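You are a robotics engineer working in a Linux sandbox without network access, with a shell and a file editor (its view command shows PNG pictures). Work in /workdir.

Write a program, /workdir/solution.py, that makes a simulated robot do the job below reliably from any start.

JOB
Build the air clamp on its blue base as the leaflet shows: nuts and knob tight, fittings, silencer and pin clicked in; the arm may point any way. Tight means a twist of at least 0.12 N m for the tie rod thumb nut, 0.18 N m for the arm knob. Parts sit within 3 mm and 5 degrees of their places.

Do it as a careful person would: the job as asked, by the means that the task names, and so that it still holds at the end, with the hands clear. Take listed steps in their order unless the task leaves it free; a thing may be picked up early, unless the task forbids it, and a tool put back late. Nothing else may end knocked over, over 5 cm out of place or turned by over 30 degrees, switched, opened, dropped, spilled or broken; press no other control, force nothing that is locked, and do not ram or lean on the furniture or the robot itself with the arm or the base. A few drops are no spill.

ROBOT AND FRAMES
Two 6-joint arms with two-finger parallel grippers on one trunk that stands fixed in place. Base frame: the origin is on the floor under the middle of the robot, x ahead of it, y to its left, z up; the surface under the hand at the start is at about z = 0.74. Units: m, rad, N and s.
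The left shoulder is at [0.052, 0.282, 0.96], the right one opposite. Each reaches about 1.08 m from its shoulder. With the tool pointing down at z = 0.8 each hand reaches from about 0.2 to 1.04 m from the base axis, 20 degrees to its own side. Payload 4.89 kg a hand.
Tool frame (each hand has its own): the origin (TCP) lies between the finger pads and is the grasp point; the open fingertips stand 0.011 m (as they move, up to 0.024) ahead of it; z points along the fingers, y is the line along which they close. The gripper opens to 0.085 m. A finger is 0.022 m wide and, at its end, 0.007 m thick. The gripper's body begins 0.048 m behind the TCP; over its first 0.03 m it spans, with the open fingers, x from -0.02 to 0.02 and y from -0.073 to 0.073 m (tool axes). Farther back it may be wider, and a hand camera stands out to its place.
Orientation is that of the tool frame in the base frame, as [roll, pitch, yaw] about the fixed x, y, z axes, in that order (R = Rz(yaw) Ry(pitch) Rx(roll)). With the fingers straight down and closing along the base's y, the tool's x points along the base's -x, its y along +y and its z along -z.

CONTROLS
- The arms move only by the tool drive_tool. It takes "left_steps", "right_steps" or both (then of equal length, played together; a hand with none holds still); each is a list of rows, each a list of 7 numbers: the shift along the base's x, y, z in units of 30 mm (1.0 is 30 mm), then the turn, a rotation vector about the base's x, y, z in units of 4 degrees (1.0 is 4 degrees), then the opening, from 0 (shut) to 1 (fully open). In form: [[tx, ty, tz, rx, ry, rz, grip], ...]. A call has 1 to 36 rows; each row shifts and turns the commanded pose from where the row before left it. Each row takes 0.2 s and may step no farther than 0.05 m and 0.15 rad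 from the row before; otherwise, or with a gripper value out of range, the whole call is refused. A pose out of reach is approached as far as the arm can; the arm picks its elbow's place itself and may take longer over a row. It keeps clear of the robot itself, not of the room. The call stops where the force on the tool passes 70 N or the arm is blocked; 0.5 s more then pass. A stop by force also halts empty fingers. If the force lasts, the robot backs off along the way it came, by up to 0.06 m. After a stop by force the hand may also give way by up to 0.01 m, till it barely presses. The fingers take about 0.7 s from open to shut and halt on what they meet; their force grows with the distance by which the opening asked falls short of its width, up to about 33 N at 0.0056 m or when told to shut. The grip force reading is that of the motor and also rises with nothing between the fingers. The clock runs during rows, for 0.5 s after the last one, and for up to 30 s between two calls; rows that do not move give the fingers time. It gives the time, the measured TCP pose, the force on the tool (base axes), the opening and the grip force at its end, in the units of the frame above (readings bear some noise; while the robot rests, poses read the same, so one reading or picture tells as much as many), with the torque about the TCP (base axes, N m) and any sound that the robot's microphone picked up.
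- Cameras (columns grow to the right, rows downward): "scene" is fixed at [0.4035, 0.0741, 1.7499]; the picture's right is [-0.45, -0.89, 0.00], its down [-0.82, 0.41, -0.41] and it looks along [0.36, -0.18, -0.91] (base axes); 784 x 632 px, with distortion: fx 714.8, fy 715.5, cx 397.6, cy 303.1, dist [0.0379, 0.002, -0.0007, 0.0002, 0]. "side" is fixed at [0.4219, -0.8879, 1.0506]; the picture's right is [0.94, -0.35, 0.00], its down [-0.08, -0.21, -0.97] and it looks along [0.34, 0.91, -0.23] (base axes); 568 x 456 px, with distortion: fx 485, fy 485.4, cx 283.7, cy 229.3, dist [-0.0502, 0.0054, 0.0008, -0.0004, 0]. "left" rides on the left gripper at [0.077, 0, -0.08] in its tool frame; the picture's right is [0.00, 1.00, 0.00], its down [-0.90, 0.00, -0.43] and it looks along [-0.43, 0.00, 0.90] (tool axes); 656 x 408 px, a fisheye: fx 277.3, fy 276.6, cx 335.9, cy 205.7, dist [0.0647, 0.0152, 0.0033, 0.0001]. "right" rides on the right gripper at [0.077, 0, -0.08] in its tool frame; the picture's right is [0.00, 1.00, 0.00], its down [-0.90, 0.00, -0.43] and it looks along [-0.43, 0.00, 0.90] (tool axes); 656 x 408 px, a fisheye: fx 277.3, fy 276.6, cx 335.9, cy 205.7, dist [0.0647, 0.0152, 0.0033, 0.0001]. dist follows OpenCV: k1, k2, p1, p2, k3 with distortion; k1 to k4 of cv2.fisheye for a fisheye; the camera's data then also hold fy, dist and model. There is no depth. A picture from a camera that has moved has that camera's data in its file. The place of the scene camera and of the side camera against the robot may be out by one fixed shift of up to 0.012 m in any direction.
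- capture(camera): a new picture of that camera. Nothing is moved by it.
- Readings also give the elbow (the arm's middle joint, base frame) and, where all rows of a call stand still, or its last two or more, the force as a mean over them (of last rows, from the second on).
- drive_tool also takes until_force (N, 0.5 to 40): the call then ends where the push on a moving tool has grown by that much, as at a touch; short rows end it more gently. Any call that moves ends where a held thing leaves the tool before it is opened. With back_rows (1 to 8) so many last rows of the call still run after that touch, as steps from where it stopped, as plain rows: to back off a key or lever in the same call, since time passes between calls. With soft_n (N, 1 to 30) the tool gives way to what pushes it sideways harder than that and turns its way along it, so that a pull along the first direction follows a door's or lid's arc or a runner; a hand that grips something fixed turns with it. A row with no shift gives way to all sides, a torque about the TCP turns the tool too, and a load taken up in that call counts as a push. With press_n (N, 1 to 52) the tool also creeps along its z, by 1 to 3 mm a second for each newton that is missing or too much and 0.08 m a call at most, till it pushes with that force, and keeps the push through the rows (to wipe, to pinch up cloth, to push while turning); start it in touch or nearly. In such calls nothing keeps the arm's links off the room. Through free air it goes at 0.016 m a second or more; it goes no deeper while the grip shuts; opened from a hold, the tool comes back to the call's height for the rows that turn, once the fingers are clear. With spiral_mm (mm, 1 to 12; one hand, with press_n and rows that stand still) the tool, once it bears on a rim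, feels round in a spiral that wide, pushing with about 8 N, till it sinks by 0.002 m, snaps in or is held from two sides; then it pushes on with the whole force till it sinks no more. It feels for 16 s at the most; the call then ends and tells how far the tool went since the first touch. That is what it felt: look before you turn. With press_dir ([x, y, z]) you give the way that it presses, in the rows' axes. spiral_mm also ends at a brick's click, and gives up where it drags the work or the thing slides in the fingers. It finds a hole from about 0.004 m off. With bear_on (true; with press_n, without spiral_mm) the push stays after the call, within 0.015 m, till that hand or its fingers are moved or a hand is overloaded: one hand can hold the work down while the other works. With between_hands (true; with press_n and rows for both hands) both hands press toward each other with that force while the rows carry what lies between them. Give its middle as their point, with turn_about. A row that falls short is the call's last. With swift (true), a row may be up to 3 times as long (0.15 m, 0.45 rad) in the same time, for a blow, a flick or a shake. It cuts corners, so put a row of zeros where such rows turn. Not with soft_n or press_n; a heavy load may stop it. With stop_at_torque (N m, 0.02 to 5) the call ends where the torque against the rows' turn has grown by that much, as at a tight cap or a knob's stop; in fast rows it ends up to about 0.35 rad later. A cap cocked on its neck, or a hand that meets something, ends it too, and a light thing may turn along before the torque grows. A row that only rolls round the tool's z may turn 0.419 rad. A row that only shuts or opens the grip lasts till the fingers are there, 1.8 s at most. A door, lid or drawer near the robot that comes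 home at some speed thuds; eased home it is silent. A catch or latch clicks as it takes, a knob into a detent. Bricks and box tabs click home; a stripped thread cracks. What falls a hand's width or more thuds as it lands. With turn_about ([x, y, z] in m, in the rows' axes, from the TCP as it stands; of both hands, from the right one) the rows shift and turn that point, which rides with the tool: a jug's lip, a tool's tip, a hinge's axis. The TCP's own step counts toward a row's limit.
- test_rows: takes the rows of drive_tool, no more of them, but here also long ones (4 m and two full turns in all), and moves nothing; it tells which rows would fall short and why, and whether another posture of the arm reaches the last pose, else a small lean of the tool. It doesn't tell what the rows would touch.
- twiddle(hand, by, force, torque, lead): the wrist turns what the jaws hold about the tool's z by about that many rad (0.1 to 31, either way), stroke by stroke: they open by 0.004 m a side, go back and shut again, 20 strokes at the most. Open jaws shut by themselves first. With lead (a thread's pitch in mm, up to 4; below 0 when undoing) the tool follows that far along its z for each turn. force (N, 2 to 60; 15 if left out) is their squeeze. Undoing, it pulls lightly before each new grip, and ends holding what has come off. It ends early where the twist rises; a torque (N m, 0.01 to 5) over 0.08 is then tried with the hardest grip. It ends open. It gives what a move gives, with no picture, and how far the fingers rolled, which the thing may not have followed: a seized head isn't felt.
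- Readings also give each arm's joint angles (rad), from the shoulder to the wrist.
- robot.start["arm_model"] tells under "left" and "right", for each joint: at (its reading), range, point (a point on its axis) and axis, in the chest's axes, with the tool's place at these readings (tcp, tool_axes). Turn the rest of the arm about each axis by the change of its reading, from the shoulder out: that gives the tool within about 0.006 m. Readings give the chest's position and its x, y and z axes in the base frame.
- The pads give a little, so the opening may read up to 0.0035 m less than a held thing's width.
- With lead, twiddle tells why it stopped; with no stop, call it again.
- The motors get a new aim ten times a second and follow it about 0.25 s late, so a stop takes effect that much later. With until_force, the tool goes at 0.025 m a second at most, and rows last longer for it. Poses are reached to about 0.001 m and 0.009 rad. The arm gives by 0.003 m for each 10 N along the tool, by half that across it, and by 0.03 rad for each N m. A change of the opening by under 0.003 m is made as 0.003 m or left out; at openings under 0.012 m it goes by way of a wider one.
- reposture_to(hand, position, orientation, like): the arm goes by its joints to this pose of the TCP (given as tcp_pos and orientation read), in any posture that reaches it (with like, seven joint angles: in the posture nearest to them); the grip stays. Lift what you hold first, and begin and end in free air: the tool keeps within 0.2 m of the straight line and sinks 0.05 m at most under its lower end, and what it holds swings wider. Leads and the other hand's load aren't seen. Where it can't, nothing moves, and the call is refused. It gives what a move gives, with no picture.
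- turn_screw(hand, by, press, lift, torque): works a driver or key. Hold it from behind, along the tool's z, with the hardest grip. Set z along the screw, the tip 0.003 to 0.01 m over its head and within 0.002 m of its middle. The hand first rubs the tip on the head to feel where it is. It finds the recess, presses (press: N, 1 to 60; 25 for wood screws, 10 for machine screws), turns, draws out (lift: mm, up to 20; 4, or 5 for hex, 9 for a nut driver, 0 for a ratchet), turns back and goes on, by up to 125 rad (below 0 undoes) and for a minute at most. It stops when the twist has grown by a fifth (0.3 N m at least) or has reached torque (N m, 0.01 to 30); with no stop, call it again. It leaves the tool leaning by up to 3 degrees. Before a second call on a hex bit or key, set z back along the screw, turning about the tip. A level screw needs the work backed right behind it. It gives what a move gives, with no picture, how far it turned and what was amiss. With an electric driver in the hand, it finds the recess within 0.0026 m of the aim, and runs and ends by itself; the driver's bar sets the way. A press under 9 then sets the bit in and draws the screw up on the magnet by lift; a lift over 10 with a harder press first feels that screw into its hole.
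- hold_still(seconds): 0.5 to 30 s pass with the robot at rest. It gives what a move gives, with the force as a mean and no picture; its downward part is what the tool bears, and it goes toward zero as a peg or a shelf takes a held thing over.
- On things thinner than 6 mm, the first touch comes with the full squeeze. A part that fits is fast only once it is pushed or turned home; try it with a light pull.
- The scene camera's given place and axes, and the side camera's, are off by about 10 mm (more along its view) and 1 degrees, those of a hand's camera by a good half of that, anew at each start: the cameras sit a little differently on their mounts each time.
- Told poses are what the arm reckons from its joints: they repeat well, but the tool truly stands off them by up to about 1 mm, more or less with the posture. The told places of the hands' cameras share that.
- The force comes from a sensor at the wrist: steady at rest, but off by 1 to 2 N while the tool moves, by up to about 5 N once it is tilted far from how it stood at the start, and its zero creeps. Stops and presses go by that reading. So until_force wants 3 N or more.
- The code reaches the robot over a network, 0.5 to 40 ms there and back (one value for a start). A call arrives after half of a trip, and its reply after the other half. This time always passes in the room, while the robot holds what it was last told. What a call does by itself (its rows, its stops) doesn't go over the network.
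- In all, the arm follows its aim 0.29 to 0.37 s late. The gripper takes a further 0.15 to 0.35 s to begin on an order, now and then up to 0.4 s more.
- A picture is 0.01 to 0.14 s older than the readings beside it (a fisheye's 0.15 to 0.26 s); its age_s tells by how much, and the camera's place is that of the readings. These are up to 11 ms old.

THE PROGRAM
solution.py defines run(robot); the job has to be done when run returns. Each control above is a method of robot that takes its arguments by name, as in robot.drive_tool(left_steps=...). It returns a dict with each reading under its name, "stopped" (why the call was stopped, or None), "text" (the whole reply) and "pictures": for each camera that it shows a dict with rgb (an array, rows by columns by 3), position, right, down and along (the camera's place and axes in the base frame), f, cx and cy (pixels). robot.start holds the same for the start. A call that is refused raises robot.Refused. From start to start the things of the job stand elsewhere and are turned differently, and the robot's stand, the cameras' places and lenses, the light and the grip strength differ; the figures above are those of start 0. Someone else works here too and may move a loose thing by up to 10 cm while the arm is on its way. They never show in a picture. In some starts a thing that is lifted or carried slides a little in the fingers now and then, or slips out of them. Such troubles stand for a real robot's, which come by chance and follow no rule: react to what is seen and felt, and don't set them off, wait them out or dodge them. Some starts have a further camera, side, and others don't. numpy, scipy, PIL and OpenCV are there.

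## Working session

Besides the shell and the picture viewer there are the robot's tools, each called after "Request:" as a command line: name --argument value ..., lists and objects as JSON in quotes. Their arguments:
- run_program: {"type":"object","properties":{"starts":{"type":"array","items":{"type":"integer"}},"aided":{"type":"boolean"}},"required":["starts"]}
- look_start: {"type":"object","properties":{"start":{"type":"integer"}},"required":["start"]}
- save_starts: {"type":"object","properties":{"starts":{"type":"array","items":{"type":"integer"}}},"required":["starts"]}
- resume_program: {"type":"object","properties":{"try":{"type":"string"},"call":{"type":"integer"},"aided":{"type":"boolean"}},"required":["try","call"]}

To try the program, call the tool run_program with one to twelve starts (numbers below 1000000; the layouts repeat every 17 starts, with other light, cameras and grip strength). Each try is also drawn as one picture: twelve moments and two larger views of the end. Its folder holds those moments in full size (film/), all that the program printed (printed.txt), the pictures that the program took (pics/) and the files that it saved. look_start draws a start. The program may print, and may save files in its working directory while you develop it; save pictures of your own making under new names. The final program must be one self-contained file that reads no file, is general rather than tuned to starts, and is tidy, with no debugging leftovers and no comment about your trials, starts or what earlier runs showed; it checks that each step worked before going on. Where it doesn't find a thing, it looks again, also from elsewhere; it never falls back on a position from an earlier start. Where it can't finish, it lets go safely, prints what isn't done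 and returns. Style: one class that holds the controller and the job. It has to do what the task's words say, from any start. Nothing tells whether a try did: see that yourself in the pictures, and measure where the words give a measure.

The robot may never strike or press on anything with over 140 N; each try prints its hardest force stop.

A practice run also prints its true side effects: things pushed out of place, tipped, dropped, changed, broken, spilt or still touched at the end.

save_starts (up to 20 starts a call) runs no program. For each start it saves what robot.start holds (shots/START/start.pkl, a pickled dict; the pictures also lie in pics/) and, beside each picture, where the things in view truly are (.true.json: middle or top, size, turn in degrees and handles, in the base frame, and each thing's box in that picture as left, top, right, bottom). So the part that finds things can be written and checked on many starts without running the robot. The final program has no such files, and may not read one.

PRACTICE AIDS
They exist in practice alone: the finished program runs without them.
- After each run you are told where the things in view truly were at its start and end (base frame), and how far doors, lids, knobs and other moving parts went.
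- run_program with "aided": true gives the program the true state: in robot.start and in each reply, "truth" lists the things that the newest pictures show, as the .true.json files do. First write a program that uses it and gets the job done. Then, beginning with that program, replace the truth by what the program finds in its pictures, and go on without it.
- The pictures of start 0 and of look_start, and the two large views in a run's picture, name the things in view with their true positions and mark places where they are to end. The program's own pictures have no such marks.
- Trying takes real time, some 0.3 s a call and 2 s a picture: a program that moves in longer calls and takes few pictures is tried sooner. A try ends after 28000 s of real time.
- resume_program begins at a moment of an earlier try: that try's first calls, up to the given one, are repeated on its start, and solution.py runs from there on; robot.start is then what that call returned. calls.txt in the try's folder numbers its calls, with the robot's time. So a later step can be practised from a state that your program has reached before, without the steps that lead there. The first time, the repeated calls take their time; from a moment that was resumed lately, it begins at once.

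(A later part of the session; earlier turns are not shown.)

```bash
cd /workdir; cat src/parts/e_plan.py src/dev_tail.py mk.py lg.sh ed.py
```

```text
    # ---------------------------------------------------------------- planning

    def obstacles(self, *without):
        """Points on all known things."""
        clouds = [points_of(item) for item in self.things if not any(item is other for other in without)]
        cloud = np.vstack(clouds + [np.zeros((0, 3))])
        return cloud[cloud[:, 2] > TABLE + MM]

    @staticmethod
    def clearance(hand, pose, opening, cloud, held=None):
        """The least gap (up to 0.02) that the arm, the hand and what it holds leave to the points and the table.

        The fingertips count as 4 mm shorter, as they are meant to work right over surfaces.
        """
        axes, solids, joints = tool_axes(pose), gripper_table(opening, 4 * MM), posture(hand, pose).joints
        local = (cloud - pose[:3]) @ axes
        near = local[(abs(local - (0.025, 0, -0.09)) < (0.11, 0.095, 0.135)).all(1)]
        lowest = pose[2] + solids[:, :3] @ axes[2] - solids[:, 3:6] @ abs(axes[2])
        gaps = [0.02, distance(solids, near).min(initial=1), lowest.min() - TABLE + MM]
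        balls = np.vstack([np.linspace(start, end, count) for start, end, count in zip(joints, joints[1:], (11, 5, 4))])
        high = cloud[cloud[:, 2] > balls[:, 2].min() - 0.07]
        gaps += [cdist(balls, high).min(initial=1) - 0.05, balls[:, 2].min() - TABLE - 0.05]
        if held:
            local = (local - held.offset) @ held.axes
            reach = held.item.model.radius + held.item.model.height + 0.02
            gaps.append(distance(held.item.model.table, local[(abs(local) < reach).all(1)]).min(initial=1))
            gaps.append((held.item.model.cloud @ held.axes.T + held.offset).dot(axes[2]).min() + pose[2] - TABLE)
        return min(gaps)

    def route(self, hand, goal, opening=None):
        """Stations to the goal: up, across and down, at the least height that keeps clear of all things."""
        start, cloud = self.pose(hand), self.obstacles(self.held and self.held.item)
        openings = {round(self.opening(hand), 3), round(opening or self.opening(hand), 3)}
        best = (-1, None)
        for back, height in itertools.product((0, 0.1), np.arange(min(start[2], goal[2]), 1.1, 0.025)):
            first, last = (raised(pose, max(height - pose[2], 0)) for pose in (start, goal))
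            detour = [(first + last) / 2 - (back, 0, 0, 0, 0)] if back else []
            stations, worst = [start, first, *detour, last, goal], 0
            for pose in (pose for leg in zip(stations, stations[1:]) for pose in between(*leg, 0.012, 6)):
                pose = drawn_in(hand, pose)
                from_ends = min(np.linalg.norm((pose - end)[:3]) for end in (start, goal))
                gap = min(self.clearance(hand, pose, width, cloud, self.held) for width in openings)
                upright = min(np.linalg.norm((pose - end) * (1, 1, 0, MM, MM)) for end in (start, goal)) < MM
                wanted = 1.5 * MM if upright else min(0.015, 2 * MM + 0.3 * from_ends)
                worst = min(worst, gap - wanted, 0 if within_reach(hand, pose) else -1)
                if worst <= best[0]:
                    break
            if worst > best[0]:
                best = (worst, stations)
            if worst == 0:
                break
        self.note('route', best[0])
        if best[0] < -4 * MM:
            raise RuntimeError(f'the {hand} hand has no free way')
        return best[1]

    @staticmethod
    def grip_poses(hand, item, hold, tilt, rise):
        """The poses for a grip that the arm reaches, also when raised by rise; each with its cost, best first."""
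        options, period = [], item.model.period or 15
        for yaw in np.arange(0, 360, period) + (heading(item) + hold.yaw if item.model.period else 0):
            pose = unwound(hand, grip_pose(hold, item.place, yaw, tilt))
            if within_reach(hand, raised(pose, rise)) and within_reach(hand, pose):
                arm = posture(hand, raised(pose, rise))
                options.append((0.6 * (arm.roll / 120) ** 2 + 15 * max(arm.stretch - 0.78, 0), pose))
        return sorted(options, key=lambda option: option[0])

    def cheapest(self, hand, options, opening, cloud, rises, fall=0):
        """The option that is best once its clearance on the way down counts: (cost, pose, height left to fall)."""
        best = (np.inf, None, 0)
        for cost, pose in options:
            if cost + 0.1 + 20 * best[2] >= best[0]:
                break
            short = 0
            while short <= fall:
                lack = (4 if short else 1.5) * MM - self.clearance(hand, raised(pose, short), opening, cloud)
                if lack <= 0:
                    gap = min(self.clearance(hand, raised(pose, rise), opening, cloud) for rise in rises if rise >= short)
                    cost += max(0, 5 - gap / MM) * 0.5 + 25 * short
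                    if gap > 1.5 * MM and cost < best[0]:
                        best = (cost, pose, short)
                    break
                short += lack + MM
        return best

    def plan(self, item, target=None, top=0.0, fall=0.0, hands=tuple(SIDE), tilts=TILTS):
        """The best hand, grip and tilt to take a part with, and to bring it to the target from top above it."""
        cloud, others = self.obstacles(), self.obstacles(item)
        options, best = [], None
        for hand, hold, tilt in itertools.product(hands, GRIPS[item.kind], tilts):
            takes = self.grip_poses(hand, item, hold, tilt, 0.015)
            puts = self.grip_poses(hand, target, hold, tilt, top + 4 * MM) if target and takes else [(0, None)]
            cost = abs(tilt) / (2 if item.kind in ('nut', 'knob') and top else 15) + 0.3 * (hand != self.at_work)
            if takes and puts:
                options.append((cost + takes[0][0] + puts[0][0], cost, hand, hold, takes, puts))
        for least, cost, hand, hold, takes, puts in sorted(options, key=lambda option: option[0]):
            if best and least + 0.2 + 20 * best.short >= best.cost:
                break
            take = self.cheapest(hand, takes, hold.width + SPARE_OPENING, cloud, (0, 0.012, 0.03))
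            put = (0, None, 0)
            if target and take[0] < np.inf:
                put = self.cheapest(hand, puts, hold.width + 0.008, others, np.arange(0, top + 0.012, 0.008), fall)
            cost += take[0] + put[0]
            if cost < (best.cost if best else np.inf):
                best = SimpleNamespace(cost=cost, hand=hand, hold=hold, take=take[1], put=put[1], short=put[2])
        return best



# ======================================================================= development harness
import pickle as _pk, time as _tm, traceback as _tb, os as _os, resource as _rs
np.set_printoptions(precision=3, suppress=True, linewidth=400)


NAMES = {'nut': 'tie rod thumb nut', 'gasket': 'cylinder gasket', 'buffer ring': 'buffer ring', 'barrel': 'cylinder barrel', 'piston rod': 'piston rod', 'piston ring': 'piston ring',
         'head': 'cylinder head', 'bush': 'rod bush', 'wiper': 'rod wiper', 'arm': 'clamp arm', 'knob': 'arm knob', 'pin': 'pressure pin', 'fitting': 'air fitting', 'silencer': 'silencer'}


class Spy:
    def __init__(s, robot, log, n=0):
        s.r, s.n, s.log, s.start, s.Refused, s.truth, s.t = robot, n, log, robot.start, robot.Refused, None, 0

    def __getattr__(s, name):
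        f = getattr(s.r, name)

        def call(**kw):
            s.n += 1
            r = f(**kw)
            s.t = r.get('time', s.t)
            if name == 'capture':
                s.truth = r.get('truth')
            if r.get('stopped') and 'changed by as much' not in r['stopped'] or r.get('heard'):
                s.log('CALL', name, (r.get('stopped') or '')[:120], r.get('heard'))
            return r
        return call


class Dev(ClampBuilder):
    def __init__(s, robot):
        s.file, s.t0 = open('log.txt', 'w'), _tm.time()
        super().__init__(Spy(robot, s.note))
        if RESUME:
            state = _pk.load(open(RESUME, 'rb'))
            s.robot.n = state.pop('n')
            vars(s).update(state)
            for item in s.things + s.lost:
                item.model = MODELS[item.kind]

    def note(s, *words):
        if words[0] == 'aim' and not VERBOSE:
            return
        if words[0] == 'route' and words[1] == 0:
            return
        text = ' '.join(f'{w:.2f}' if isinstance(w, float) else str(w).replace('\n', '') for w in words)
        print(f'[{s.robot.n} {s.robot.t:.0f}s r{_tm.time() - s.t0:.0f}]', text.replace('np.float64', '').replace('array', ''), file=s.file, flush=True)
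        if words[0] in ('TROUBLE', 'NOT SEATED', 'NOT TIGHT', 'NO CLICK'):
            print(s.done, s.robot.n, text[:100])

    def mark(s):
        s.note('=== STEP', s.done, STEPS[s.done].kind, 'MB', _rs.getrusage(0).ru_maxrss // 1024)
        slim = lambda items: [SimpleNamespace(**{**vars(i), 'model': None}) for i in items]
        things = slim(s.things)
        _pk.dump(dict(n=s.robot.n, asked=s.asked, errors=s.errors, grey=s.grey, things=things, lost=slim(s.lost), base=things[0],
                      at_work=s.at_work, aims=s.aims, done=s.done), open(f'state{s.done}.pkl', 'wb'))
        if s.done == STOP_AT:
            raise SystemExit

    def look(s, hand):
        picture = s.robot.capture(camera=hand)['pictures'][hand]
        n = s.robot.n
        cv2.imwrite(f'my_{n}.png', picture['rgb'][..., ::-1])
        _pk.dump(dict(hand=hand, picture={k: v for k, v in picture.items() if k != 'rgb'}, truth=s.robot.truth, errors=s.errors, grey=s.grey,
                      readings={k: v for k, v in s.readings.items() if k.startswith(hand)}, done=s.done,
                      held=s.held and next(i for i, t in enumerate(s.things) if t is s.held.item),
                      things=[(t.kind, t.place, t.axes, t.state) for t in s.things]), open(f'my_{n}.pkl', 'wb'))
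        return s.make_view(hand, picture, s.readings)

    def true_of(s, item):
        T = [t for t in s.robot.truth or [] if t['name'] == NAMES.get(item.kind)]
        if T:
            t = min(T, key=lambda t: np.linalg.norm(np.array(t['centre']) - item.place))
            return (np.r_[t['centre'][:2], t['foot_top_z'][0]] - item.place) * 1000, t.get('yaw'), t.get('tilt')

    def lose(s, item):
        s.robot.capture(camera='scene')
        s.note('LOST', item.kind, item.place, [(t['centre'], t.get('yaw'), t.get('tilt')) for t in s.robot.truth or [] if t['name'] == NAMES.get(item.kind)])
        super().lose(item)

    def study(s, item, view):
        s.note('truth-est', s.true_of(item))

    def height_seen(s, item, view):
        s.note('truth-est', s.true_of(item))
        return super().height_seen(item, view)


def run(robot):
    dev = Dev(robot)
    try:
        dev.build()
    except SystemExit:
        print('stopped at', STOP_AT)
    except Exception:
        print(_tb.format_exc()[-900:])
        dev.note(_tb.format_exc())
    print('calls', dev.robot.n, 'real', round(_tm.time() - dev.t0), 'cpu', round(_tm.process_time()))
import sys,glob,re,pickle
src=''.join(open(f).read() for f in sorted(glob.glob('/workdir/src/parts/*.py')))
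a=dict(x.split('=') for x in sys.argv[1:] if '=' in x)
if 'final' in sys.argv:
    out=''.join(l for l in src.splitlines(True) if not re.match(r'\s*self\.(note|study|mark)\(',l))
else:
    res=a.get('resume') and '/workdir/runs/'+a['resume'].split(':')[0]+'/state'+a['resume'].split(':')[1]+'.pkl'
    if res: print('call',pickle.load(open(res,'rb'))['n'])
    out=src+f"\n\nRESUME = {res!r}\nSTOP_AT = {a.get('stop',99)}\nVERBOSE = {a.get('v',0)}\n"+open('/workdir/src/dev_tail.py').read()
compile(out,'s','exec'); open('/workdir/solution.py','w').write(out); print(len(out.splitlines()),'lines')
# usage: lg.sh run from to [filter-out regex]
awk -F'[][ ]' -v a=$2 -v b=$3 '$2>=a && $2<=b' runs/$1/log.txt | grep -v "] aim\|${4:-zzzz}" | sed -e "s/'hold': namespace([^)]*), //; s/ r[0-9]*\]/]/; s/  */ /g; s/'cost': (\([0-9.]\{3\}\)[0-9]*)/\1/" | cut -c1-${W:-170}
def sub(p,*pairs):
    p='/workdir/src/parts/'+p if '/' not in p else p; s=open(p).read()
    for a,b in zip(pairs[::2],pairs[1::2]):
        assert s.count(a)==1,(s.count(a),a)
        s=s.replace(a,b)
    open(p,'w').write(s)
def swap(p,start,end,new):
    p='/workdir/src/parts/'+p if '/' not in p else p; s=open(p).read()
    assert s.count(start)==1,(s.count(start),start)
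    i=s.index(start); j=s.index(end,i+len(start)) if end else len(s)
    open(p,'w').write(s[:i]+new+s[j:])
```

```bash
cd /workdir; cat src/parts/f_job.py
```

```text
    # ---------------------------------------------------------------- looking round

    def view_from(self, hand, eye, yaw, tilt):
        """Takes a picture with the camera at the eye, or as near to it as reach and room allow."""
        pose = np.r_[eye, yaw, tilt]
        pose[:3] -= tool_axes(pose) @ CAMERA_PLACE
        self.travel(hand, self.clear_above(hand, pose, FULL_OPENING), FULL_OPENING)
        return self.look(hand)

    def sweep(self, hand, shift=0.0):
        """Pictures of a hand's half of the table."""
        side, lanes = SIDE[hand], np.array([0.52, 0.37, 0.22, 0.07]) - shift
        return ([self.view_from(hand, (0.67 - shift / 2, side * y, 1.01), 0, 0) for y in lanes]
                + [self.view_from(hand, (0.91, side * y, 1.03), -150 * side, -15) for y in lanes[::-1]])

    def circle(self, hand, spot, ring):
        """Pictures of a spot from several sides, taken one by one."""
        for turned, tilt, height in ring:
            yaw = posture(hand, np.r_[spot, 0, 0]).bearing + turned * SIDE[hand]
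            eye = spot + height * (UP - np.tan(np.radians(tilt + 15)) * turn(yaw)[:, 0])
            yield self.view_from(hand, eye, yaw, tilt)

    def survey(self):
        """Finds the base, calibrates the cameras on it, and finds all other things."""
        self.park('right')
        views = []
        for shift in (0, 0.07):
            views += self.sweep('left', shift) + self.sweep('right', shift)
            for seed in self.seeds(SIGNS['base'], TABLE, views, WORK_AREA, 2):
                base = thing('base', seed + (0.0187, 0, 0), state='fixed')
                self.things = [base]
                for hand in ('right', 'left'):
                    views += self.circle(hand, seed + 0.026 * UP, RING)
                near = [view for view in views if np.linalg.norm(view.told_eye - base.place) < 0.45
                        and len(self.seen_edges(view, base)[0]) > 90]
                self.calibrate(base, near)
                self.note('base', base.place * 1000, heading(base), self.borne_out(base, near))
                if self.borne_out(base, near) >= 1:
                    self.base = base
                    return self.take_stock(views)
                self.things, self.errors = [], {hand: np.zeros((3, 3)) for hand in SIDE}
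        raise RuntimeError('the base was not found')

    def take_stock(self, views):
        """Finds the parts, their racks and the leaflet, and looks again for what is missing."""
        for shift in (None, 0.07):
            if shift:
                views = self.sweep('left', shift) + self.sweep('right', shift)
            if not self.of_kind('leaflet'):
                self.things += self.find_leaflet(views)
            for kind, foot in FEET.items():
                if self.missing(kind):
                    self.find(kind, views, self.missing(kind), foot)
                    self.add_racks()
            self.refine([item for item in self.things if item.kind not in ROUGHLY_MODELLED], views,
                        reaches=(2, 1.5, 1.5), calibrate=True)
            self.note('stock', {kind: self.missing(kind) for kind in FEET if self.missing(kind)}, self.errors)
            if self.of_kind('leaflet') and not any(map(self.missing, FEET)):
                break

    def add_racks(self):
        """Each rack lies under its pair of parts."""
        for kind in ('gasket', 'fitting'):
            pair = self.of_kind(kind)
            if len(pair) == 2 and not self.of_kind(kind + ' rack'):
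                (x, y, _), middle = pair[1].place - pair[0].place, (pair[0].place + pair[1].place) / 2
                self.things.append(thing(kind + ' rack', (*middle[:2], TABLE), turn(np.degrees(np.arctan2(y, x))), 'fixed'))

    def of_kind(self, kind, state=None):
        return [item for item in self.things if item.kind == kind and state in (None, item.state)]

    def missing(self, kind):
        return sum(step.kind == kind for step in STEPS) - len(self.of_kind(kind))

    def confirm(self, item, view):
        """Fits a thing to a new picture. Tells whether it is still there, within a few mm."""
        before = item.place, item.axes
        self.search(item, [view], 0.004, 0.001)
        self.refine([item], [view], reaches=(2, 1.5))
        worth = self.borne_out(item, [view])
        self.note('confirm', item.kind, round(worth, 2), (item.place - before[0]) * 1000, heading(item))
        if worth < 1:
            item.place, item.axes = before
        return worth >= 1

    def lose(self, item):
        self.things = [other for other in self.things if other is not item]
        self.lost.append(item)

    def find_lost(self):
        """Looks for the parts that are not where they were: first round there, then all over the table."""
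        while self.lost:
            item = self.lost[0]
            spot, hand = np.r_[item.place[:2], TABLE], 'left' if item.place[1] > -0.02 else 'right'
            views, area = list(self.circle(hand, spot, GLANCES)), spot[:2] + np.array([[-0.16], [0.16]])
            if not any(self.find(item.kind, views, 1, foot, area) for foot in {TABLE, FEET[item.kind]}):
                views += self.sweep('left') + self.sweep('right')
                if not any(self.find(item.kind, views, 1, foot) for foot in {TABLE, FEET[item.kind]}):
                    raise RuntimeError(f'the {item.kind} was not found again')
            self.note('found again', item.kind, item.place, self.things[-1].place)
            self.lost.pop(0)

    # ---------------------------------------------------------------- handling parts

    def take(self, item, plan):
        """Looks at a part from just above, grips it and lifts it."""
        hand, hold, opening = plan.hand, plan.hold, plan.hold.width + SPARE_OPENING
        self.travel(hand, self.clear_above(hand, raised(plan.take, 0.045), opening), opening)
        planned = heading(item)
        if not self.confirm(item, self.look(hand)):
            self.lose(item)
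            raise RuntimeError(f'the {item.kind} is not where it was')
        turned = wrap(heading(item) - planned) if item.model.period else 0
        pose = grip_pose(hold, item.place, plan.take[3] + turned, plan.take[4])
        self.travel(hand, drawn_in(hand, raised(pose, 0.03)))
        if not self.feel(hand, pose, 4) and self.pose(hand)[2] > pose[2] + 2 * MM:
            raise RuntimeError(f'the fingers met something over the {item.kind}')
        self.set_fingers(hand, 0)
        self.note('gripped', item.kind, self.opening(hand) * 1000, hold.width * 1000)
        if not -4.5 * MM < self.opening(hand) - hold.width < 2 * MM:
            raise RuntimeError(f'the fingers missed the {item.kind}')
        (place, axes), pose = self.tool(hand), self.pose(hand)
        if item.model.period:
            item.axes = turn(wrap(pose[3] - hold.yaw - heading(item), item.model.period)) @ item.axes
        offset = (item.place - place) @ axes
        offset[1] = -hold.aside
        self.held = SimpleNamespace(item=item, hand=hand, hold=hold, width=self.opening(hand), offset=offset,
                                    axes=axes.T @ item.axes, seen=0)
        self.held.seen = self.slide_seen()
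        if not self.drive(hand, between(pose, raised(pose, 0.015), 5 * MM, 2)):
            raise RuntimeError(f'the {item.kind} does not come up')

    def slide_seen(self):
        """How far below its reckoned place a picture shows the held part."""
        item, view = self.held.item, self.look(self.held.hand)
        self.track_held()
        level = item.place[2]
        self.study(item, view)
        self.search(item, [view], 0, 1, rises=MM * np.arange(-12, 3, 0.5))
        self.refine([item], [view], freedom=(0, 0, 3, 0, 0, 0), reaches=(1.5, 1.5))
        slide = level - item.place[2] if self.borne_out(item, [view]) >= 0.7 else self.held.seen
        self.note('slide', item.kind, slide * 1000, self.borne_out(item, [view]))
        self.track_held()
        return slide

    def allow_for_slide(self):
        seen = self.slide_seen()
        if seen - self.held.seen > MM:
            self.held.offset = self.held.offset - (seen - self.held.seen) * self.tool(self.held.hand)[1][2]

    def holding_at(self, place, pose):
        """The hand's pose, turned as this one, that holds the held part's foot at a place."""
        return np.r_[place - tool_axes(pose) @ self.held.offset, pose[3:]]

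    def release(self, state):
        hand, item = self.held.hand, self.held.item
        item.state, self.held = state, None
        self.set_fingers(hand, self.opening(hand) + 0.009)

    def set_down(self, axes):
        """Stands the held part on a free spot of the table, turned as given, where it is easy to take."""
        item, hand, hold = self.held.item, self.held.hand, self.held.hold
        cloud, tilt = self.obstacles(item), self.pose(hand)[4]
        spots = np.array(list(itertools.product(*(np.arange(low, high, 0.02) for low, high in STAGING_AREA.T))))
        room = cdist(spots, cloud[::3, :2]).min(1) - item.model.radius
        way = np.linalg.norm(spots - item.place[:2], axis=1) + np.linalg.norm(spots - self.base.place[:2], axis=1)
        for spot in spots[np.argsort(way - 12 * np.minimum(room, 0.05))][:12]:
            target = thing(item.kind, (*spot, TABLE), axes)
            options = self.grip_poses(hand, target, hold, tilt, 0.02)
            pose = self.cheapest(hand, options, hold.width + SPARE_OPENING, cloud, (0, 0.012, 0.03))[1]
            if pose is not None:
                self.travel(hand, self.holding_at(target.place + 0.02 * UP, pose))
                self.feel(hand, self.holding_at(target.place - 3 * MM * UP, pose), 3)
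                item.place[2] = TABLE
                self.release('loose')
                return self.withdraw(hand)
        raise RuntimeError(f'there is no free spot for the {item.kind}')

    def insert(self, step, target, plan):
        """Lowers the held part along its guide. Where it bears on a rim, it feels round for the way in."""
        hand, item, force = plan.hand, self.held.item, 8 if self.held.item.kind in ('barrel', 'piston rod') else 4
        self.travel(hand, drawn_in(hand, self.holding_at(target.place + (step.top + 0.012) * UP, plan.put)))
        self.allow_for_slide()
        for attempt in range(3):
            self.drive(hand, [self.holding_at(target.place + (step.top + 5 * MM) * UP, plan.put)])
            goal = self.holding_at(target.place + (plan.short or -3 * MM) * UP, plan.put)
            for width in (2, 4, 0):
                self.feel(hand, goal, force)
                left = item.place[2] - target.place[2]
                self.note('touch', item.kind, (item.place - target.place) * 1000, self.readings[hand + '_ft_force'], plan.short * 1000)
                if left < max(2.5 * MM, step.fall + 1.5 * MM):
                    return
                if width:
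                    self.press(hand, force, spiral_mm=width)
                    self.note('spiral', item.kind, (item.place - target.place) * 1000, self.readings[hand + '_ft_force'])
                    goal[:2] = self.pose(hand)[:2]
                    if item.place[2] - target.place[2] < max(2.5 * MM, step.fall + 1.5 * MM):
                        return
            self.feel(hand, raised(self.pose(hand), step.top + 0.01 - left), 12)
            self.allow_for_slide()
        raise RuntimeError(f'the {item.kind} does not go in')

    def height_seen(self, item, view):
        """How far over its seat a picture shows a built part; None if it does not show it."""
        seat = item.place
        self.search(item, [view], 0.5 * MM, 0.5 * MM, rises=MM * np.arange(-4, 50))
        rise, worth = item.place[2] - seat[2], self.borne_out(item, [view])
        self.note('seated', item.kind, rise * 1000, round(worth, 2))
        item.place = seat
        return rise if worth >= 0.8 else None

    def check_seated(self, hand, item):
        for view in itertools.chain([self.look(hand)], self.circle(hand, item.place, GLANCES)):
            rise = self.height_seen(item, view)
            if rise is not None and rise < 3 * MM:
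                return
        self.note('NOT SEATED', item.kind)

    def screw(self, hand, item, torque, lead):
        """Twirls a nut or knob that rests on its thread until it is tight."""
        rolled, start = 0, self.pose(hand)[2]
        self.held = None
        item.state = 'built'
        while rolled < 90:
            self.readings = self.robot.twiddle(hand=hand, by=20, force=15, torque=torque, lead=lead)
            self.asked[hand] = self.opening(hand)
            self.reckon_aim(hand)
            rolled += self.readings['fingers rolled']
            self.note('twiddle', rolled, (start - self.pose(hand)[2]) * 1000, self.readings['stopped'])
            if self.readings['stopped']:
                break
        item.place = item.place - 6 * MM * UP
        if 'torque asked for' not in (self.readings['stopped'] or ''):
            self.note('NOT TIGHT', item.kind)

    def click(self, hand, item):
        """Presses a push fit home."""
        if not any(self.press(hand, force) for force in (20, 26, 32)):
            self.note('NO CLICK', item.kind)

    # ---------------------------------------------------------------- the job

    def screwing_hand(self):
        """The hand that stands most upright over the base."""
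        return min(SIDE, key=lambda hand: posture(hand, np.r_[self.base.place + 0.17 * UP, 0, 0]).stretch)

    def target_of(self, step):
        """A step's part in its place. The arm points away from the hand that screws the knob on."""
        target = thing(step.kind, self.base.place + self.base.axes @ step.at, self.base.axes, 'built')
        if step.kind == 'arm':
            target.axes = turn(-100 * SIDE[self.screwing_hand()])
            target.place += 29 * MM * target.axes[:, 0]
        if step.kind == 'pin':
            target.place += 61 * MM * self.of_kind('arm')[0].axes[:, 0]
        return target

    def clear_shadow(self):
        """Sets out in front those parts that the finished stack would bar the way to."""
        for item in [item for item in self.things if item.state == 'loose' and item.place[2] < RACK_HOLES - MM]:
            last = max(index for index, step in enumerate(STEPS) if step.kind == item.kind)
            if np.linalg.norm(item.place - self.base.place) > 0.17 or item.place[0] < self.base.place[0] - 0.03:
                continue
            present, earlier = self.things, {step.kind for step in STEPS[:last]} - {item.kind}
            self.things = ([other for other in present if other.kind not in earlier]
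                           + [self.target_of(step) for step in STEPS[:last]])
            barred = not self.plan(item)
            self.things = present
            plan = barred and self.plan(item)
            if plan:
                self.note('shadowed', item.kind)
                self.take(item, plan)
                self.set_down(self.base.axes)

    def choose(self, step, target):
        """The loose part that is best to take for a step, and the plan for it. If no grip serves both
        for taking it and for its place, it is stood on the table in between."""
        hands = (self.screwing_hand(),) if step.kind == 'knob' else tuple(SIDE)
        for _ in range(3):
            items = self.of_kind(step.kind, 'loose')
            tilts = [tilt for tilt in TILTS if step.finish != 'screw' or abs(tilt) <= 7]
            plans = [(self.plan(item, target, step.top, step.fall, hands, tilts), item) for item in items]
            if any(plan for plan, _ in plans):
                return min(((plan, item) for plan, item in plans if plan), key=lambda pair: pair[0].cost)
            plan, item = next(((plan, item) for item in items if (plan := self.plan(item))), (None, None))
            if not plan:
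                break
            self.note('relay', item.kind, vars(plan))
            self.take(item, plan)
            self.set_down(target.axes)
        raise RuntimeError(f'no {step.kind} can be taken')

    def align_square(self, yaw):
        """Pinches the rod's square, which spins freely, and turns it to this yaw."""
        hand, rod = self.screwing_hand(), self.of_kind('piston rod')[0]
        yaw = wrap(yaw - posture(hand, np.r_[rod.place, 0, 0]).bearing, 90) + posture(hand, np.r_[rod.place, 0, 0]).bearing
        tilt = next(tilt for tilt in TILTS if within_reach(hand, raised(grip_pose(SQUARE_GRIP, rod.place, yaw, tilt), 0.005)))
        for turned in (0, 40, -35):
            first, last = (grip_pose(SQUARE_GRIP, rod.place, yaw + angle, tilt) for angle in (turned, 0))
            self.travel(hand, drawn_in(hand, raised(first, 0.03)), 0.024)
            self.feel(hand, first, 4)
            self.set_fingers(hand, 0)
            self.drive(hand, between(self.pose(hand), last, 5 * MM, 4), rest=2)
            width = self.opening(hand)
            self.note('square', width * 1000)
            self.set_fingers(hand, 0.024)
            self.withdraw(hand)
            if 6 * MM < width < 9.6 * MM:
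                return
        raise RuntimeError("the rod's square does not turn into line")

    def fork_arm(self, hand, arm):
        """Puts a hand's open fingers on both sides of the arm, so that it cannot turn with the knob."""
        pose = unwound(hand, np.r_[0, 0, 0, heading(arm) + 180, 60])
        pose[:3] = arm.place + 26 * MM * arm.axes[:, 0] + 4 * MM * UP - fingertip(0.025) * tool_axes(pose)[:, 2]
        outside = pose + np.r_[0.04 * arm.axes[:, 0] + 0.04 * UP, 0, 0]
        self.follow(hand, self.route(hand, outside, 0.05), 0.05)
        self.feel(hand, pose, 5)
        self.set_fingers(hand, 0.025)
        return outside

    def mount(self, step):
        """Takes a part, brings it to its place and makes it fast."""
        if self.placed:
            return self.check_seated(self.at_work, self.placed)
        target = self.target_of(step)
        if step.kind == 'arm':
            self.align_square(heading(target))
        plan, item = self.choose(step, target)
        self.note('plan', item.kind, item.place, vars(plan))
        self.take(item, plan)
        self.insert(step, target, plan)
        hand = plan.hand
        if step.kind == 'knob':
            other = next(other for other in SIDE if other != hand)
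            self.held, item.state = None, 'built'
            outside = self.fork_arm(other, self.of_kind('arm')[0])
            self.screw(hand, item, 0.28, 1.25)
            self.set_fingers(other, 0.05)
            self.follow(other, [self.pose(other), outside])
            self.park(other)
        elif step.kind == 'nut':
            self.screw(hand, item, 0.19, 1.0)
        else:
            if step.finish:
                self.click(hand, item)
            self.release('inside' if step.kind.endswith('ring') and self.of_kind('barrel', 'built') else 'built')
            item.place, item.axes = target.place, target.axes
        self.placed = item
        self.withdraw(hand)
        if step.kind == 'knob':
            self.measure_arm(hand)
        self.check_seated(hand, item)

    def measure_arm(self, hand):
        """Finds which way the arm points now that it is clamped."""
        arm = self.of_kind('arm')[0]
        views = list(self.circle(hand, arm.place, GLANCES))
        pivot, axes, fits = arm.place - 29 * MM * arm.axes[:, 0], arm.axes, []
        for angle in np.arange(-12, 12.1, 0.5):
            arm.axes = turn(angle) @ axes
            arm.place = pivot + 29 * MM * arm.axes[:, 0]
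            fits.append((self.borne_out(arm, views), angle))
        arm.axes = turn(max(fits)[1]) @ axes
        arm.place = pivot + 29 * MM * arm.axes[:, 0]
        self.note('arm', max(fits), heading(arm))

    def free_hand(self):
        """After a mishap: what is held is set down, and the hand goes up."""
        if self.held:
            self.set_down(self.base.axes)
        elif self.at_work:
            self.set_fingers(self.at_work, max(self.asked[self.at_work], self.opening(self.at_work) + 0.009))
            self.withdraw(self.at_work)

    def persist(self, action, *arguments):
        """Tries an action several times, and puts things right in between."""
        for attempt in range(4, -1, -1):
            try:
                self.find_lost()
                return action(*arguments)
            except RuntimeError as trouble:
                self.note('TROUBLE', trouble)
                if not attempt:
                    raise
                self.free_hand()

    def build(self):
        try:
            if not self.base:
                self.survey()
                self.persist(self.clear_shadow)
            while self.done < len(STEPS):
                self.mark()
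                self.persist(self.mount, STEPS[self.done])
                self.done, self.placed = self.done + 1, None
            print('The air clamp is built.')
        except RuntimeError as trouble:
            print(f'Stopped, as {trouble}. Not done:', ', '.join(step.kind for step in STEPS[self.done:]))
            self.free_hand()
        if self.at_work:
            self.park(self.at_work)


def run(robot):
    ClampBuilder(robot).build()
```

```bash
cd /workdir; ./lg.sh 032_start6 150 215; ls runs/032_start6 | head -30; ls runs/032_start6/film
```

```text
[151 325s] gripped piston rod 14.00 14.00
[152 325s] truth-est (([-1.513, -0.289, -0.001]), 158.0, 0)
[152 325s] slide piston rod -0.40 2.03
[155 332s] truth-est (([-1.471, -1.395, 0.198]), 173.0, 1)
[155 332s] slide piston rod 2.31 2.05
[157 338s] touch piston rod [ 1.139 -0.13 -2.602] [0.1, 0.2, 0.5] 0
[160 341s] truth-est (([-0.532, -0.326, -0. ]), 173.0, 0)
[160 341s] seated piston rod -2.00 1.02
[160 341s] === STEP 4 piston ring MB 338
[160 341s] plan piston ring [0.832 0.236 0.74 ] {3.1, 'hand': 'right', 'take': ([ 0.83 , 0.235, 0.766, 45. , 26. ]), 'put': ([ 0.862, -0.16 , 0.814, 15. , 26. ]), 'short'
[162 347s] confirm piston ring 2.90 [ 0.259 -0.027 -0. ] 0.01
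[165 353s] gripped piston ring 36.00 35.80
[166 353s] truth-est (([-1.039, -1.085, 0.001]), 108.0, 0)
[166 353s] slide piston ring -0.14 2.81
[169 361s] truth-est (([-0.372, -0.397, 0.187]), 78.0, 0)
[169 361s] slide piston ring -0.33 2.26
[171 366s] touch piston ring [-0.456 0.093 42.494] [2.8, -0.7, -0.2] 42.01
[174 370s] truth-est (([-0.532, -0.326, -0. ]), 74.0, 0)
[174 370s] seated piston ring -1.00 2.96
[174 370s] === STEP 5 buffer ring MB 338
[174 370s] plan buffer ring [1.054 0.208 0.74 ] {3.6, 'hand': 'left', 'take': ([ 1.049, 0.214, 0.766, -45. , 38. ]), 'put': ([ 0.859, -0.154, 0.822, -45. , 38. ]), 'short
[177 381s] confirm buffer ring 2.50 [-0.872 -0.112 -0. ] -0.01
[180 387s] gripped buffer ring 27.60 27.80
[181 387s] truth-est (([ 1.218, -0.682, -0. ]), -171.0, 0)
[181 387s] slide buffer ring 0 0.45
[184 396s] truth-est (([ 0.465, 0.141, -0.415]), -171.0, 0)
[184 396s] slide buffer ring 0 0.65
[186 399s] touch buffer ring [ 0.103 -0.566 72.215] [0.4, -1.2, 1.3] 23.18
[187 416s] press 4 {'spiral_mm': 2} 2.20 None None rst touch: [-0.0016, -0.001, -0.0001]chest position: [-0.0001, 0.0001, 0.9602]chest axes: [[1.0, 0.0, 0.0001], [0.0, 1.
[188 417s] spiral buffer ring [-1.703 -1.482 71.979] [0.9, -0.7, 3.0]
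[189 418s] touch buffer ring [-1.436 -1.492 71.493] [1.0, -0.6, -0.6] 23.18
[190 430s] CALL drive_tool stopped in row 8 (left hand): it sank and bears again, or is held from two sides; the commanded pose is now the measured None
[190 430s] press 4 {'spiral_mm': 4} 1.80 None stopped in row 8 (left hand): it sank and bears again, or is held from two sides; the commanded pose is now the measured one
[191 431s] spiral buffer ring [-1.239 -0.992 14.837] [0.7, -1.0, 0.9]
[194 435s] truth-est (([ -0.532, -0.326, -30. ]), -161.0, 0)
[194 435s] seated buffer ring -2.00 0.09
[195 438s] CALL drive_tool thud
[196 438s] truth-est (([ -0.532, -0.326, -30. ]), -163.0, 0)
[196 438s] seated buffer ring 37.00 -0.01
[198 442s] truth-est (([ -0.532, -0.326, -30. ]), -163.0, 0)
[198 442s] seated buffer ring 37.00 -0.03
[200 448s] truth-est (([ -0.532, -0.326, -30. ]), -163.0, 0)
[200 448s] seated buffer ring 11.00 0.05
[200 448s] NOT SEATED buffer ring
[200 448s] === STEP 6 gasket MB 338
[200 448s] plan gasket [0.905 0.144 0.754] {4.1, 'hand': 'left', 'take': ([ 0.904, 0.151, 0.771, -88.547, 42. ]), 'put': ([ 0.865, -0.153, 0.836, -89.948, 42. ]), 'short'
[202 452s] confirm gasket 3.05 [ 0.102 0.34 -0. ] 1.51
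[205 458s] gripped gasket 54.00 54.00
[206 458s] truth-est (([-0.124, -1.341, -0. ]), -88.0, 0)
[206 458s] slide gasket 0.01 1.60
[209 466s] truth-est (([ 0.28 , -1.203, -0.415]), -90.0, 0)
[209 466s] slide gasket 0.39 1.71
[211 470s] touch gasket [-0.019 0.377 32.215] [0.2, -0.2, 0.0] 0
[212 484s] CALL drive_tool stopped in row 8 (left hand): it sank and bears again, or is held from two sides; the commanded pose is now the measured None
[212 484s] press 4 {'spiral_mm': 2} 1.20 None stopped in row 8 (left hand): it sank and bears again, or is held from two sides; the commanded pose is now the measured one
[213 486s] spiral gasket [ -0.555 1.685 -13.827] [0.4, -0.5, 0.7]
calls.txt
film
film.png
log.txt
my_101.pkl
my_101.png
my_103.pkl
my_103.png
my_107.pkl
my_107.png
my_11.pkl
my_11.png
my_110.pkl
my_110.png
my_117.pkl
my_117.png
my_119.pkl
my_119.png
my_123.pkl
my_123.png
my_126.pkl
my_126.png
my_13.pkl
my_13.png
my_131.pkl
my_131.png
my_133.pkl
my_133.png
my_137.pkl
my_137.png
00_0s.png
01_42s.png
02_77s.png
03_123s.png
04_239s.png
05_332s.png
06_417s.png
07_581s.png
08_908s.png
09_1228s.png
10_1412s.png
11_1606s.png
```

View /workdir/start0/pics/000_scene.png

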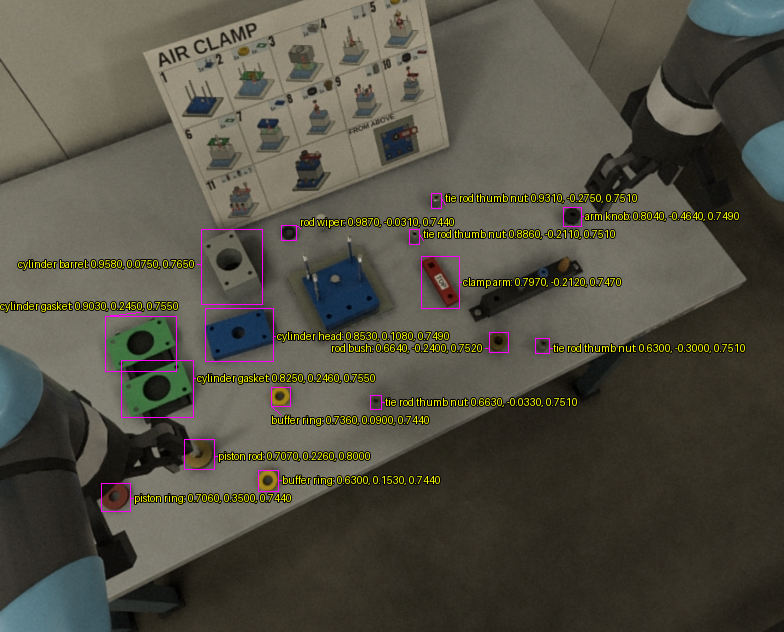

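```bash
cd /workdir; cat mont.py | head -20; python -c "
import cv2,numpy as np
ims=[cv2.imread(f'runs/032_start6/my_{n}.png') for n in (184,194,196,198)]
cv2.imwrite('v/a.png',np.vstack([np.hstack(ims[:2]),np.hstack(ims[2:])]))"; sed -n 186,197p runs/032_start6/calls.txt | cut -c1-260
```

```text
import sys,cv2,numpy as np
def mont(files,out,cols=2,scale=1.0,crop=None,rot=True):
    ims=[]
    for f in files:
        im=cv2.imread(f)
        if crop: im=im[crop[1]:crop[3],crop[0]:crop[2]]
        if rot: im=im[::-1,::-1]
        im=cv2.resize(im,None,fx=scale,fy=scale,interpolation=cv2.INTER_CUBIC)
        im=np.ascontiguousarray(im); cv2.putText(im,f.split('/')[-1],(5,15),0,0.5,(0,0,255),1)
        ims.append(im)
    while len(ims)%cols: ims.append(np.zeros_like(ims[0]))
    cv2.imwrite(out,np.vstack([np.hstack(ims[i:i+cols]) for i in range(0,len(ims),cols)]))
186 399.1 s drive_tool
187 416.4 s drive_tool
188 417.4 s drive_tool
189 418.5 s drive_tool
190 430.3 s drive_tool
191 431.4 s drive_tool
192 432.8 s drive_tool
193 434.7 s drive_tool
194 434.8 s capture
195 437.8 s drive_tool
196 437.8 s capture
197 441.6 s drive_tool
```

View /workdir/v/a.png

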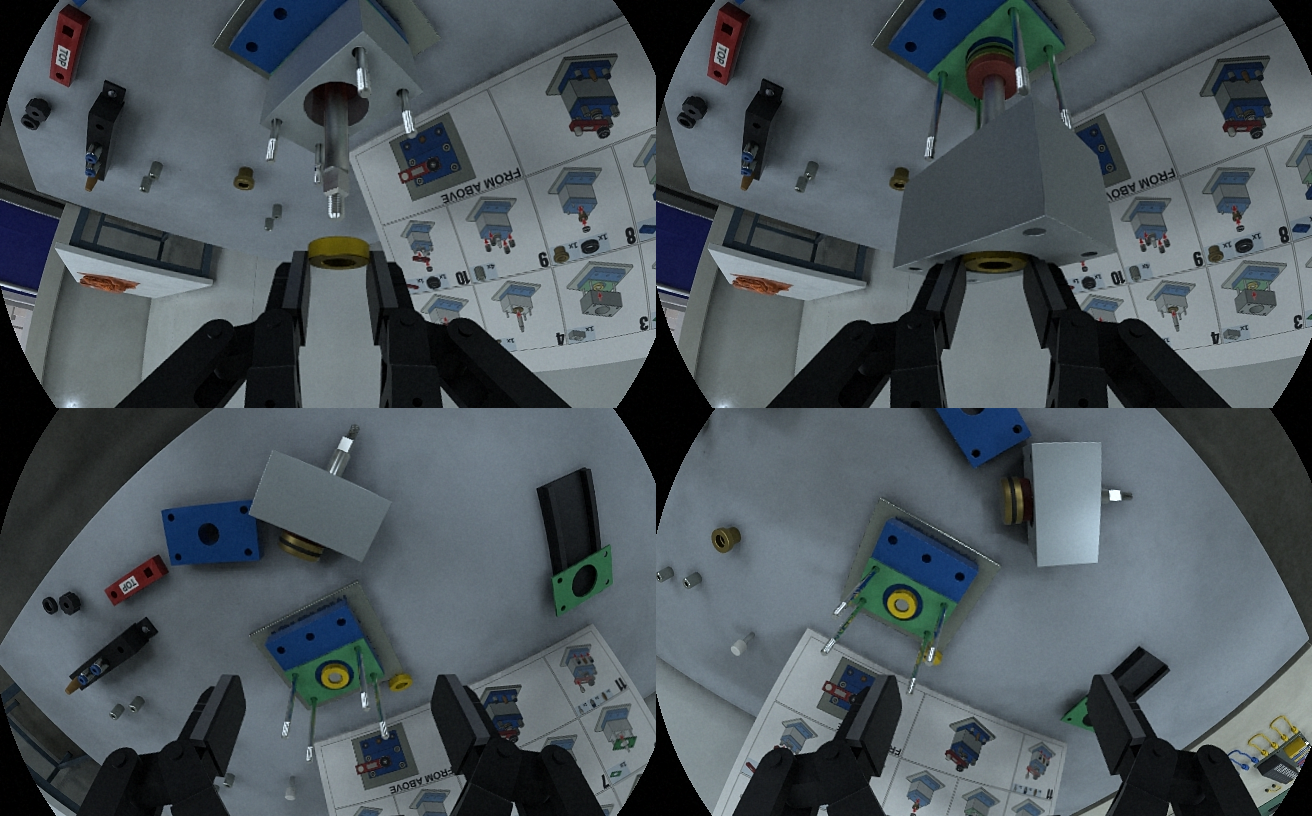

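```bash
cd /workdir; grep -n "TROUBLE\|LOST" runs/032_start7/log.txt runs/032_start8/log.txt | cut -c1-220; W=200 ./lg.sh 032_start7 85 150 "truth-est"; ls runs/032_start7/film runs/032_start8/film
```

```text
runs/032_start7/log.txt:104:[126 290s r375] LOST gasket [0.855 0.09  0.869] [([0.848, 0.133, 0.748], 149.0, 8), ([0.903, 0.349, 0.755], -91.0, 0)]
runs/032_start7/log.txt:105:[126 290s r375] TROUBLE the gasket slipped out of the fingers
runs/032_start7/log.txt:108:[128 293s r379] TROUBLE the left hand has no free way
runs/032_start7/log.txt:123:[141 328s r409] TROUBLE the fingers missed the gasket
runs/032_start7/log.txt:128:[146 334s r415] LOST gasket [0.846 0.134 0.754] [([0.859, 0.152, 0.741], 151.0, 0), ([0.903, 0.349, 0.755], -91.0, 0)]
runs/032_start7/log.txt:129:[146 334s r415] TROUBLE the gasket is not where it was
runs/032_start7/log.txt:144:[159 361s r438] TROUBLE the fingers missed the gasket
runs/032_start8/log.txt:284:[257 554s r622] LOST nut [ 0.874 -0.29   0.74 ] [([0.954, -0.269, 0.751], -98.0, 0), ([0.942, -0.068, 0.751], -91.0, 0), ([0.978, -0.285, 0.751], -165.0, 0), ([0.767, -0.217, 0.751], -17.0, 0)
runs/032_start8/log.txt:285:[257 554s r622] TROUBLE the nut is not where it was
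runs/032_start8/log.txt:431:[359 1370s r1632] TROUBLE no arm can be taken
runs/032_start8/log.txt:438:[367 1382s r1644] TROUBLE no arm can be taken
runs/032_start8/log.txt:445:[375 1394s r1656] TROUBLE no arm can be taken
runs/032_start8/log.txt:452:[383 1407s r1669] TROUBLE no arm can be taken
runs/032_start8/log.txt:459:[391 1419s r1680] TROUBLE no arm can be taken
[101 226s] find arm [2.21, 0.24, 0.17]
[101 226s] stock {} {'left': ([[ 0.001, 0.003, -0.003], [ 0.011, -0. , 0.003], [-0. , -0. , 0. ]]), 'right': ([[ 0.007, 0.003, -0.004], [-0.013, -0. , 0.002], [ 0. , 0. , 0. ]])}
[101 226s] === STEP 0 buffer ring MB 339
[101 226s] plan buffer ring [0.818 0.259 0.74 ] {0.5, 'hand': 'left', 'take': ([0.818, 0.259, 0.765, 0. , 0. ]), 'put': ([ 0.864, 0.039, 0.791, -75. , 0. ]), 'short': 0}
[104 244s] confirm buffer ring 2.12 [ 0.357 0.621 -0. ] 0.01
[107 249s] gripped buffer ring 27.50 27.80
[108 249s] slide buffer ring -0.37 1.41
[111 258s] slide buffer ring 0.10 0.89
[113 261s] touch buffer ring [-0.062 -0.151 0.101] [0.2, 0.2, 1.3] 0
[116 264s] seated buffer ring -1.00 3.01
[116 264s] === STEP 1 gasket MB 339
[116 264s] plan gasket [0.813 0.347 0.754] {0.8, 'hand': 'left', 'take': ([ 0.813, 0.347, 0.769, 86.265, 0. ]), 'put': ([ 0.864, 0.039, 0.781, -90.081, 0. ]), 'short': (0.004013837802547285)}
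[119 275s] confirm gasket 2.85 [-0.158 0.487 -0. ] 176.27
[122 281s] gripped gasket 53.90 54.00
[123 281s] slide gasket -0.38 2.51
[125 290s] CALL drive_tool stopped in row 35 (left hand): the held thing left the tool; the commanded pose is now the measured one None
[126 290s] LOST gasket [0.855 0.09 0.869] [([0.848, 0.133, 0.748], 149.0, 8), ([0.903, 0.349, 0.755], -91.0, 0)]
[126 290s] TROUBLE the gasket slipped out of the fingers
[128 293s] route -0.01
[128 293s] TROUBLE the left hand has no free way
[130 298s] route -0.00
[136 313s] find gasket [1.96, 0.43, 0.26, 0.25, 0.15, 0.07]
[136 313s] find gasket [1.39, 0.34, 0.16, 0.12, 0.12, 0.1]
[136 313s] found again gasket [0.855 0.09 0.869] [0.847 0.133 0.754]
[136 313s] plan gasket [0.847 0.133 0.754] {0.6, 'hand': 'left', 'take': ([ 0.846, 0.134, 0.769, -30.653, 3. ]), 'put': ([ 0.864, 0.04 , 0.781, -90.081, 3. ]), 'short': (0.003915303642716413)}
[138 322s] confirm gasket 1.86 [-1.46 0.771 -0. ] 59.96
[141 328s] gripped gasket 0.00 54.00
[141 328s] TROUBLE the fingers missed the gasket
[143 331s] plan gasket [0.846 0.134 0.754] {0.6, 'hand': 'left', 'take': ([ 0.845, 0.135, 0.769, -30.045, 3. ]), 'put': ([ 0.864, 0.04 , 0.781, -90.081, 3. ]), 'short': (0.003915303642716413)}
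[145 334s] confirm gasket 0.18 [ 0.451 2.851 -0. ] 59.92
[146 334s] LOST gasket [0.846 0.134 0.754] [([0.859, 0.152, 0.741], 151.0, 0), ([0.903, 0.349, 0.755], -91.0, 0)]
[146 334s] TROUBLE the gasket is not where it was
runs/032_start7/film:
00_0s.png
01_23s.png
02_44s.png
03_64s.png
04_83s.png
05_108s.png
06_134s.png
07_201s.png
08_258s.png
09_290s.png
10_324s.png
11_370s.png

runs/032_start8/film:
00_0s.png
01_30s.png
02_76s.png
03_107s.png
04_170s.png
05_270s.png
06_339s.png
07_474s.png
08_584s.png
09_829s.png
10_1339s.png
11_1428s.png
```

```bash
cd /workdir; grep -n "STEP 1[0-5]\|twiddle\|plan nut\|plan knob" runs/032_start1/log.txt | cut -c1-260 | head -40; grep -A1 -B1 "] twiddle" runs/032_start1/log.txt | grep aim | head -12 | cut -c1-200; cat runs/032_start1/printed.txt | tail -12 | cut -c1-200
```

```text
265:[223 483s r633] === STEP 10 nut MB 346
266:[223 483s r634] plan nut [ 0.707 -0.057  0.74 ] {'cost': (0.36593321051862154), 'hand': 'left', 'hold': namespace(width=0.0157, low=0.011, top=0.022, yaw=0, aside=0.0), 'take': ([  0.707,  -0.057,   0.775, -30.   ,   0.   ]), 'put': ([ 0.845,  0.004,  0.88
282:[235 565s r766] twiddle 19.20 1.70 None
284:[236 628s r885] twiddle 34.91 4.40 None
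285:[237 661s r935] CALL twiddle the twist at the wrist rose to the torque asked for None
287:[237 661s r935] twiddle 38.07 4.70 the twist at the wrist rose to the torque asked for
291:[239 663s r937] === STEP 11 nut MB 346
292:[239 663s r938] plan nut [ 0.748 -0.063  0.74 ] {'cost': (2.9065832160891016), 'hand': 'left', 'hold': namespace(width=0.0157, low=0.011, top=0.022, yaw=0, aside=0.0), 'take': ([  0.746,  -0.062,   0.776, -30.   ,   5.   ]), 'put': ([  0.881,   0.005,   0.
308:[251 745s r1026] twiddle 18.15 1.80 None
310:[252 808s r1121] twiddle 30.72 4.30 None
311:[253 854s r1182] CALL twiddle the twist at the wrist rose to the torque asked for None
313:[253 854s r1182] twiddle 36.25 4.30 the twist at the wrist rose to the torque asked for
327:[261 872s r1200] === STEP 12 nut MB 346
360:[290 924s r1248] plan nut [ 0.8  -0.1   0.74] {'cost': (0.9703537706910241), 'hand': 'left', 'hold': namespace(width=0.0157, low=0.011, top=0.022, yaw=0, aside=0.0), 'take': ([  0.8  ,  -0.1  ,   0.775, -30.   ,   0.   ]), 'put': ([ 0.883,  0.076,  0.881, 
376:[303 974s r1306] CALL twiddle the grip shut on nothing None
378:[303 974s r1306] twiddle 3.49 1.90 the grip shut on nothing
393:[311 988s r1318] === STEP 13 nut MB 346
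394:[311 988s r1318] plan nut [ 0.668 -0.356  0.74 ] {'cost': (5.4196505149271035), 'hand': 'right', 'hold': namespace(width=0.0157, low=0.011, top=0.022, yaw=0, aside=0.0), 'take': ([ 0.665, -0.356,  0.776,  0.   ,  7.   ]), 'put': ([ 0.842,  0.075,  0.882, 1
416:[326 1085s r1458] twiddle 18.15 -9.10 None
417:[327 1117s r1501] CALL twiddle the grip shut on nothing None
419:[327 1117s r1501] twiddle 18.17 -9.60 the grip shut on nothing
434:[335 1131s r1514] === STEP 14 arm MB 346
474:[368 1203s r1599] === STEP 15 knob MB 346
475:[368 1203s r1599] plan knob [ 0.656 -0.07   0.74 ] {'cost': (0.4129282488826832), 'hand': 'left', 'hold': namespace(width=0.026600000000000002, low=0.006500000000000001, top=0.018000000000000002, yaw=0, aside=0.0), 'take': ([  0.656,  -0.07 ,   0.77 , -30.
492:[383 1252s r1685] CALL twiddle the grip shut on nothing None
494:[383 1252s r1685] twiddle 2.62 2.80 the grip shut on nothing
[235 565s r766] aim 0 [ 1.   0.7 -1.7] [  0.135   1.278 159.98 ]
[236 628s r885] aim 0 [-0.8 -0.4 -2.7] [0.636 0.348 0.108]
[237 661s r935] aim 0 [ 0.8  0.3 -0.3] [  1.633   0.476 162.781]
[238 663s r936] aim 1 [ 0.1 -0.3 -0.4] [-0.261  0.032  0.   ]
[251 745s r1026] aim 0 [ 1.8 -1.1 -1.8] [  10.652   -6.166 -140.814]
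[252 808s r1121] aim 0 [-0.6  0.3 -2.5] [-0.25  -0.268 -1.395]
[253 854s r1182] aim 0 [-0.9 -0.2  0. ] [-3.084  2.755 46.462]
[254 856s r1186] aim 1 [-0.079  0.162 -0.4  ] [ 0.027  0.234 -0.091]
[303 974s r1306] aim 0 [-0.322 -2.621 -1.819] [  0.118   0.471 -20.251]
[326 1085s r1458] aim 0 [-1.3  -3.8   9.15] [  17.24     4.383 -139.328]
[327 1117s r1501] aim 0 [ 0.2 -0.1  0.5] [-21.48   -5.897 173.477]
[383 1252s r1685] aim 0 [-1.2  0.3 -2.8] [ 0.463  0.291 30.379]
12 311 NOT SEATED nut
13 327 NOT TIGHT nut
13 335 NOT SEATED nut
14 368 NOT SEATED arm
15 383 NOT TIGHT knob
15 386 TROUBLE the right hand was held up on its way
15 388 TROUBLE no knob can be taken
15 390 TROUBLE no knob can be taken
15 392 TROUBLE no knob can be taken
15 394 TROUBLE no knob can be taken
Stopped, as no knob can be taken. Not done: knob, silencer, fitting, fitting, pin
calls 397 real 1716 cpu 73
```

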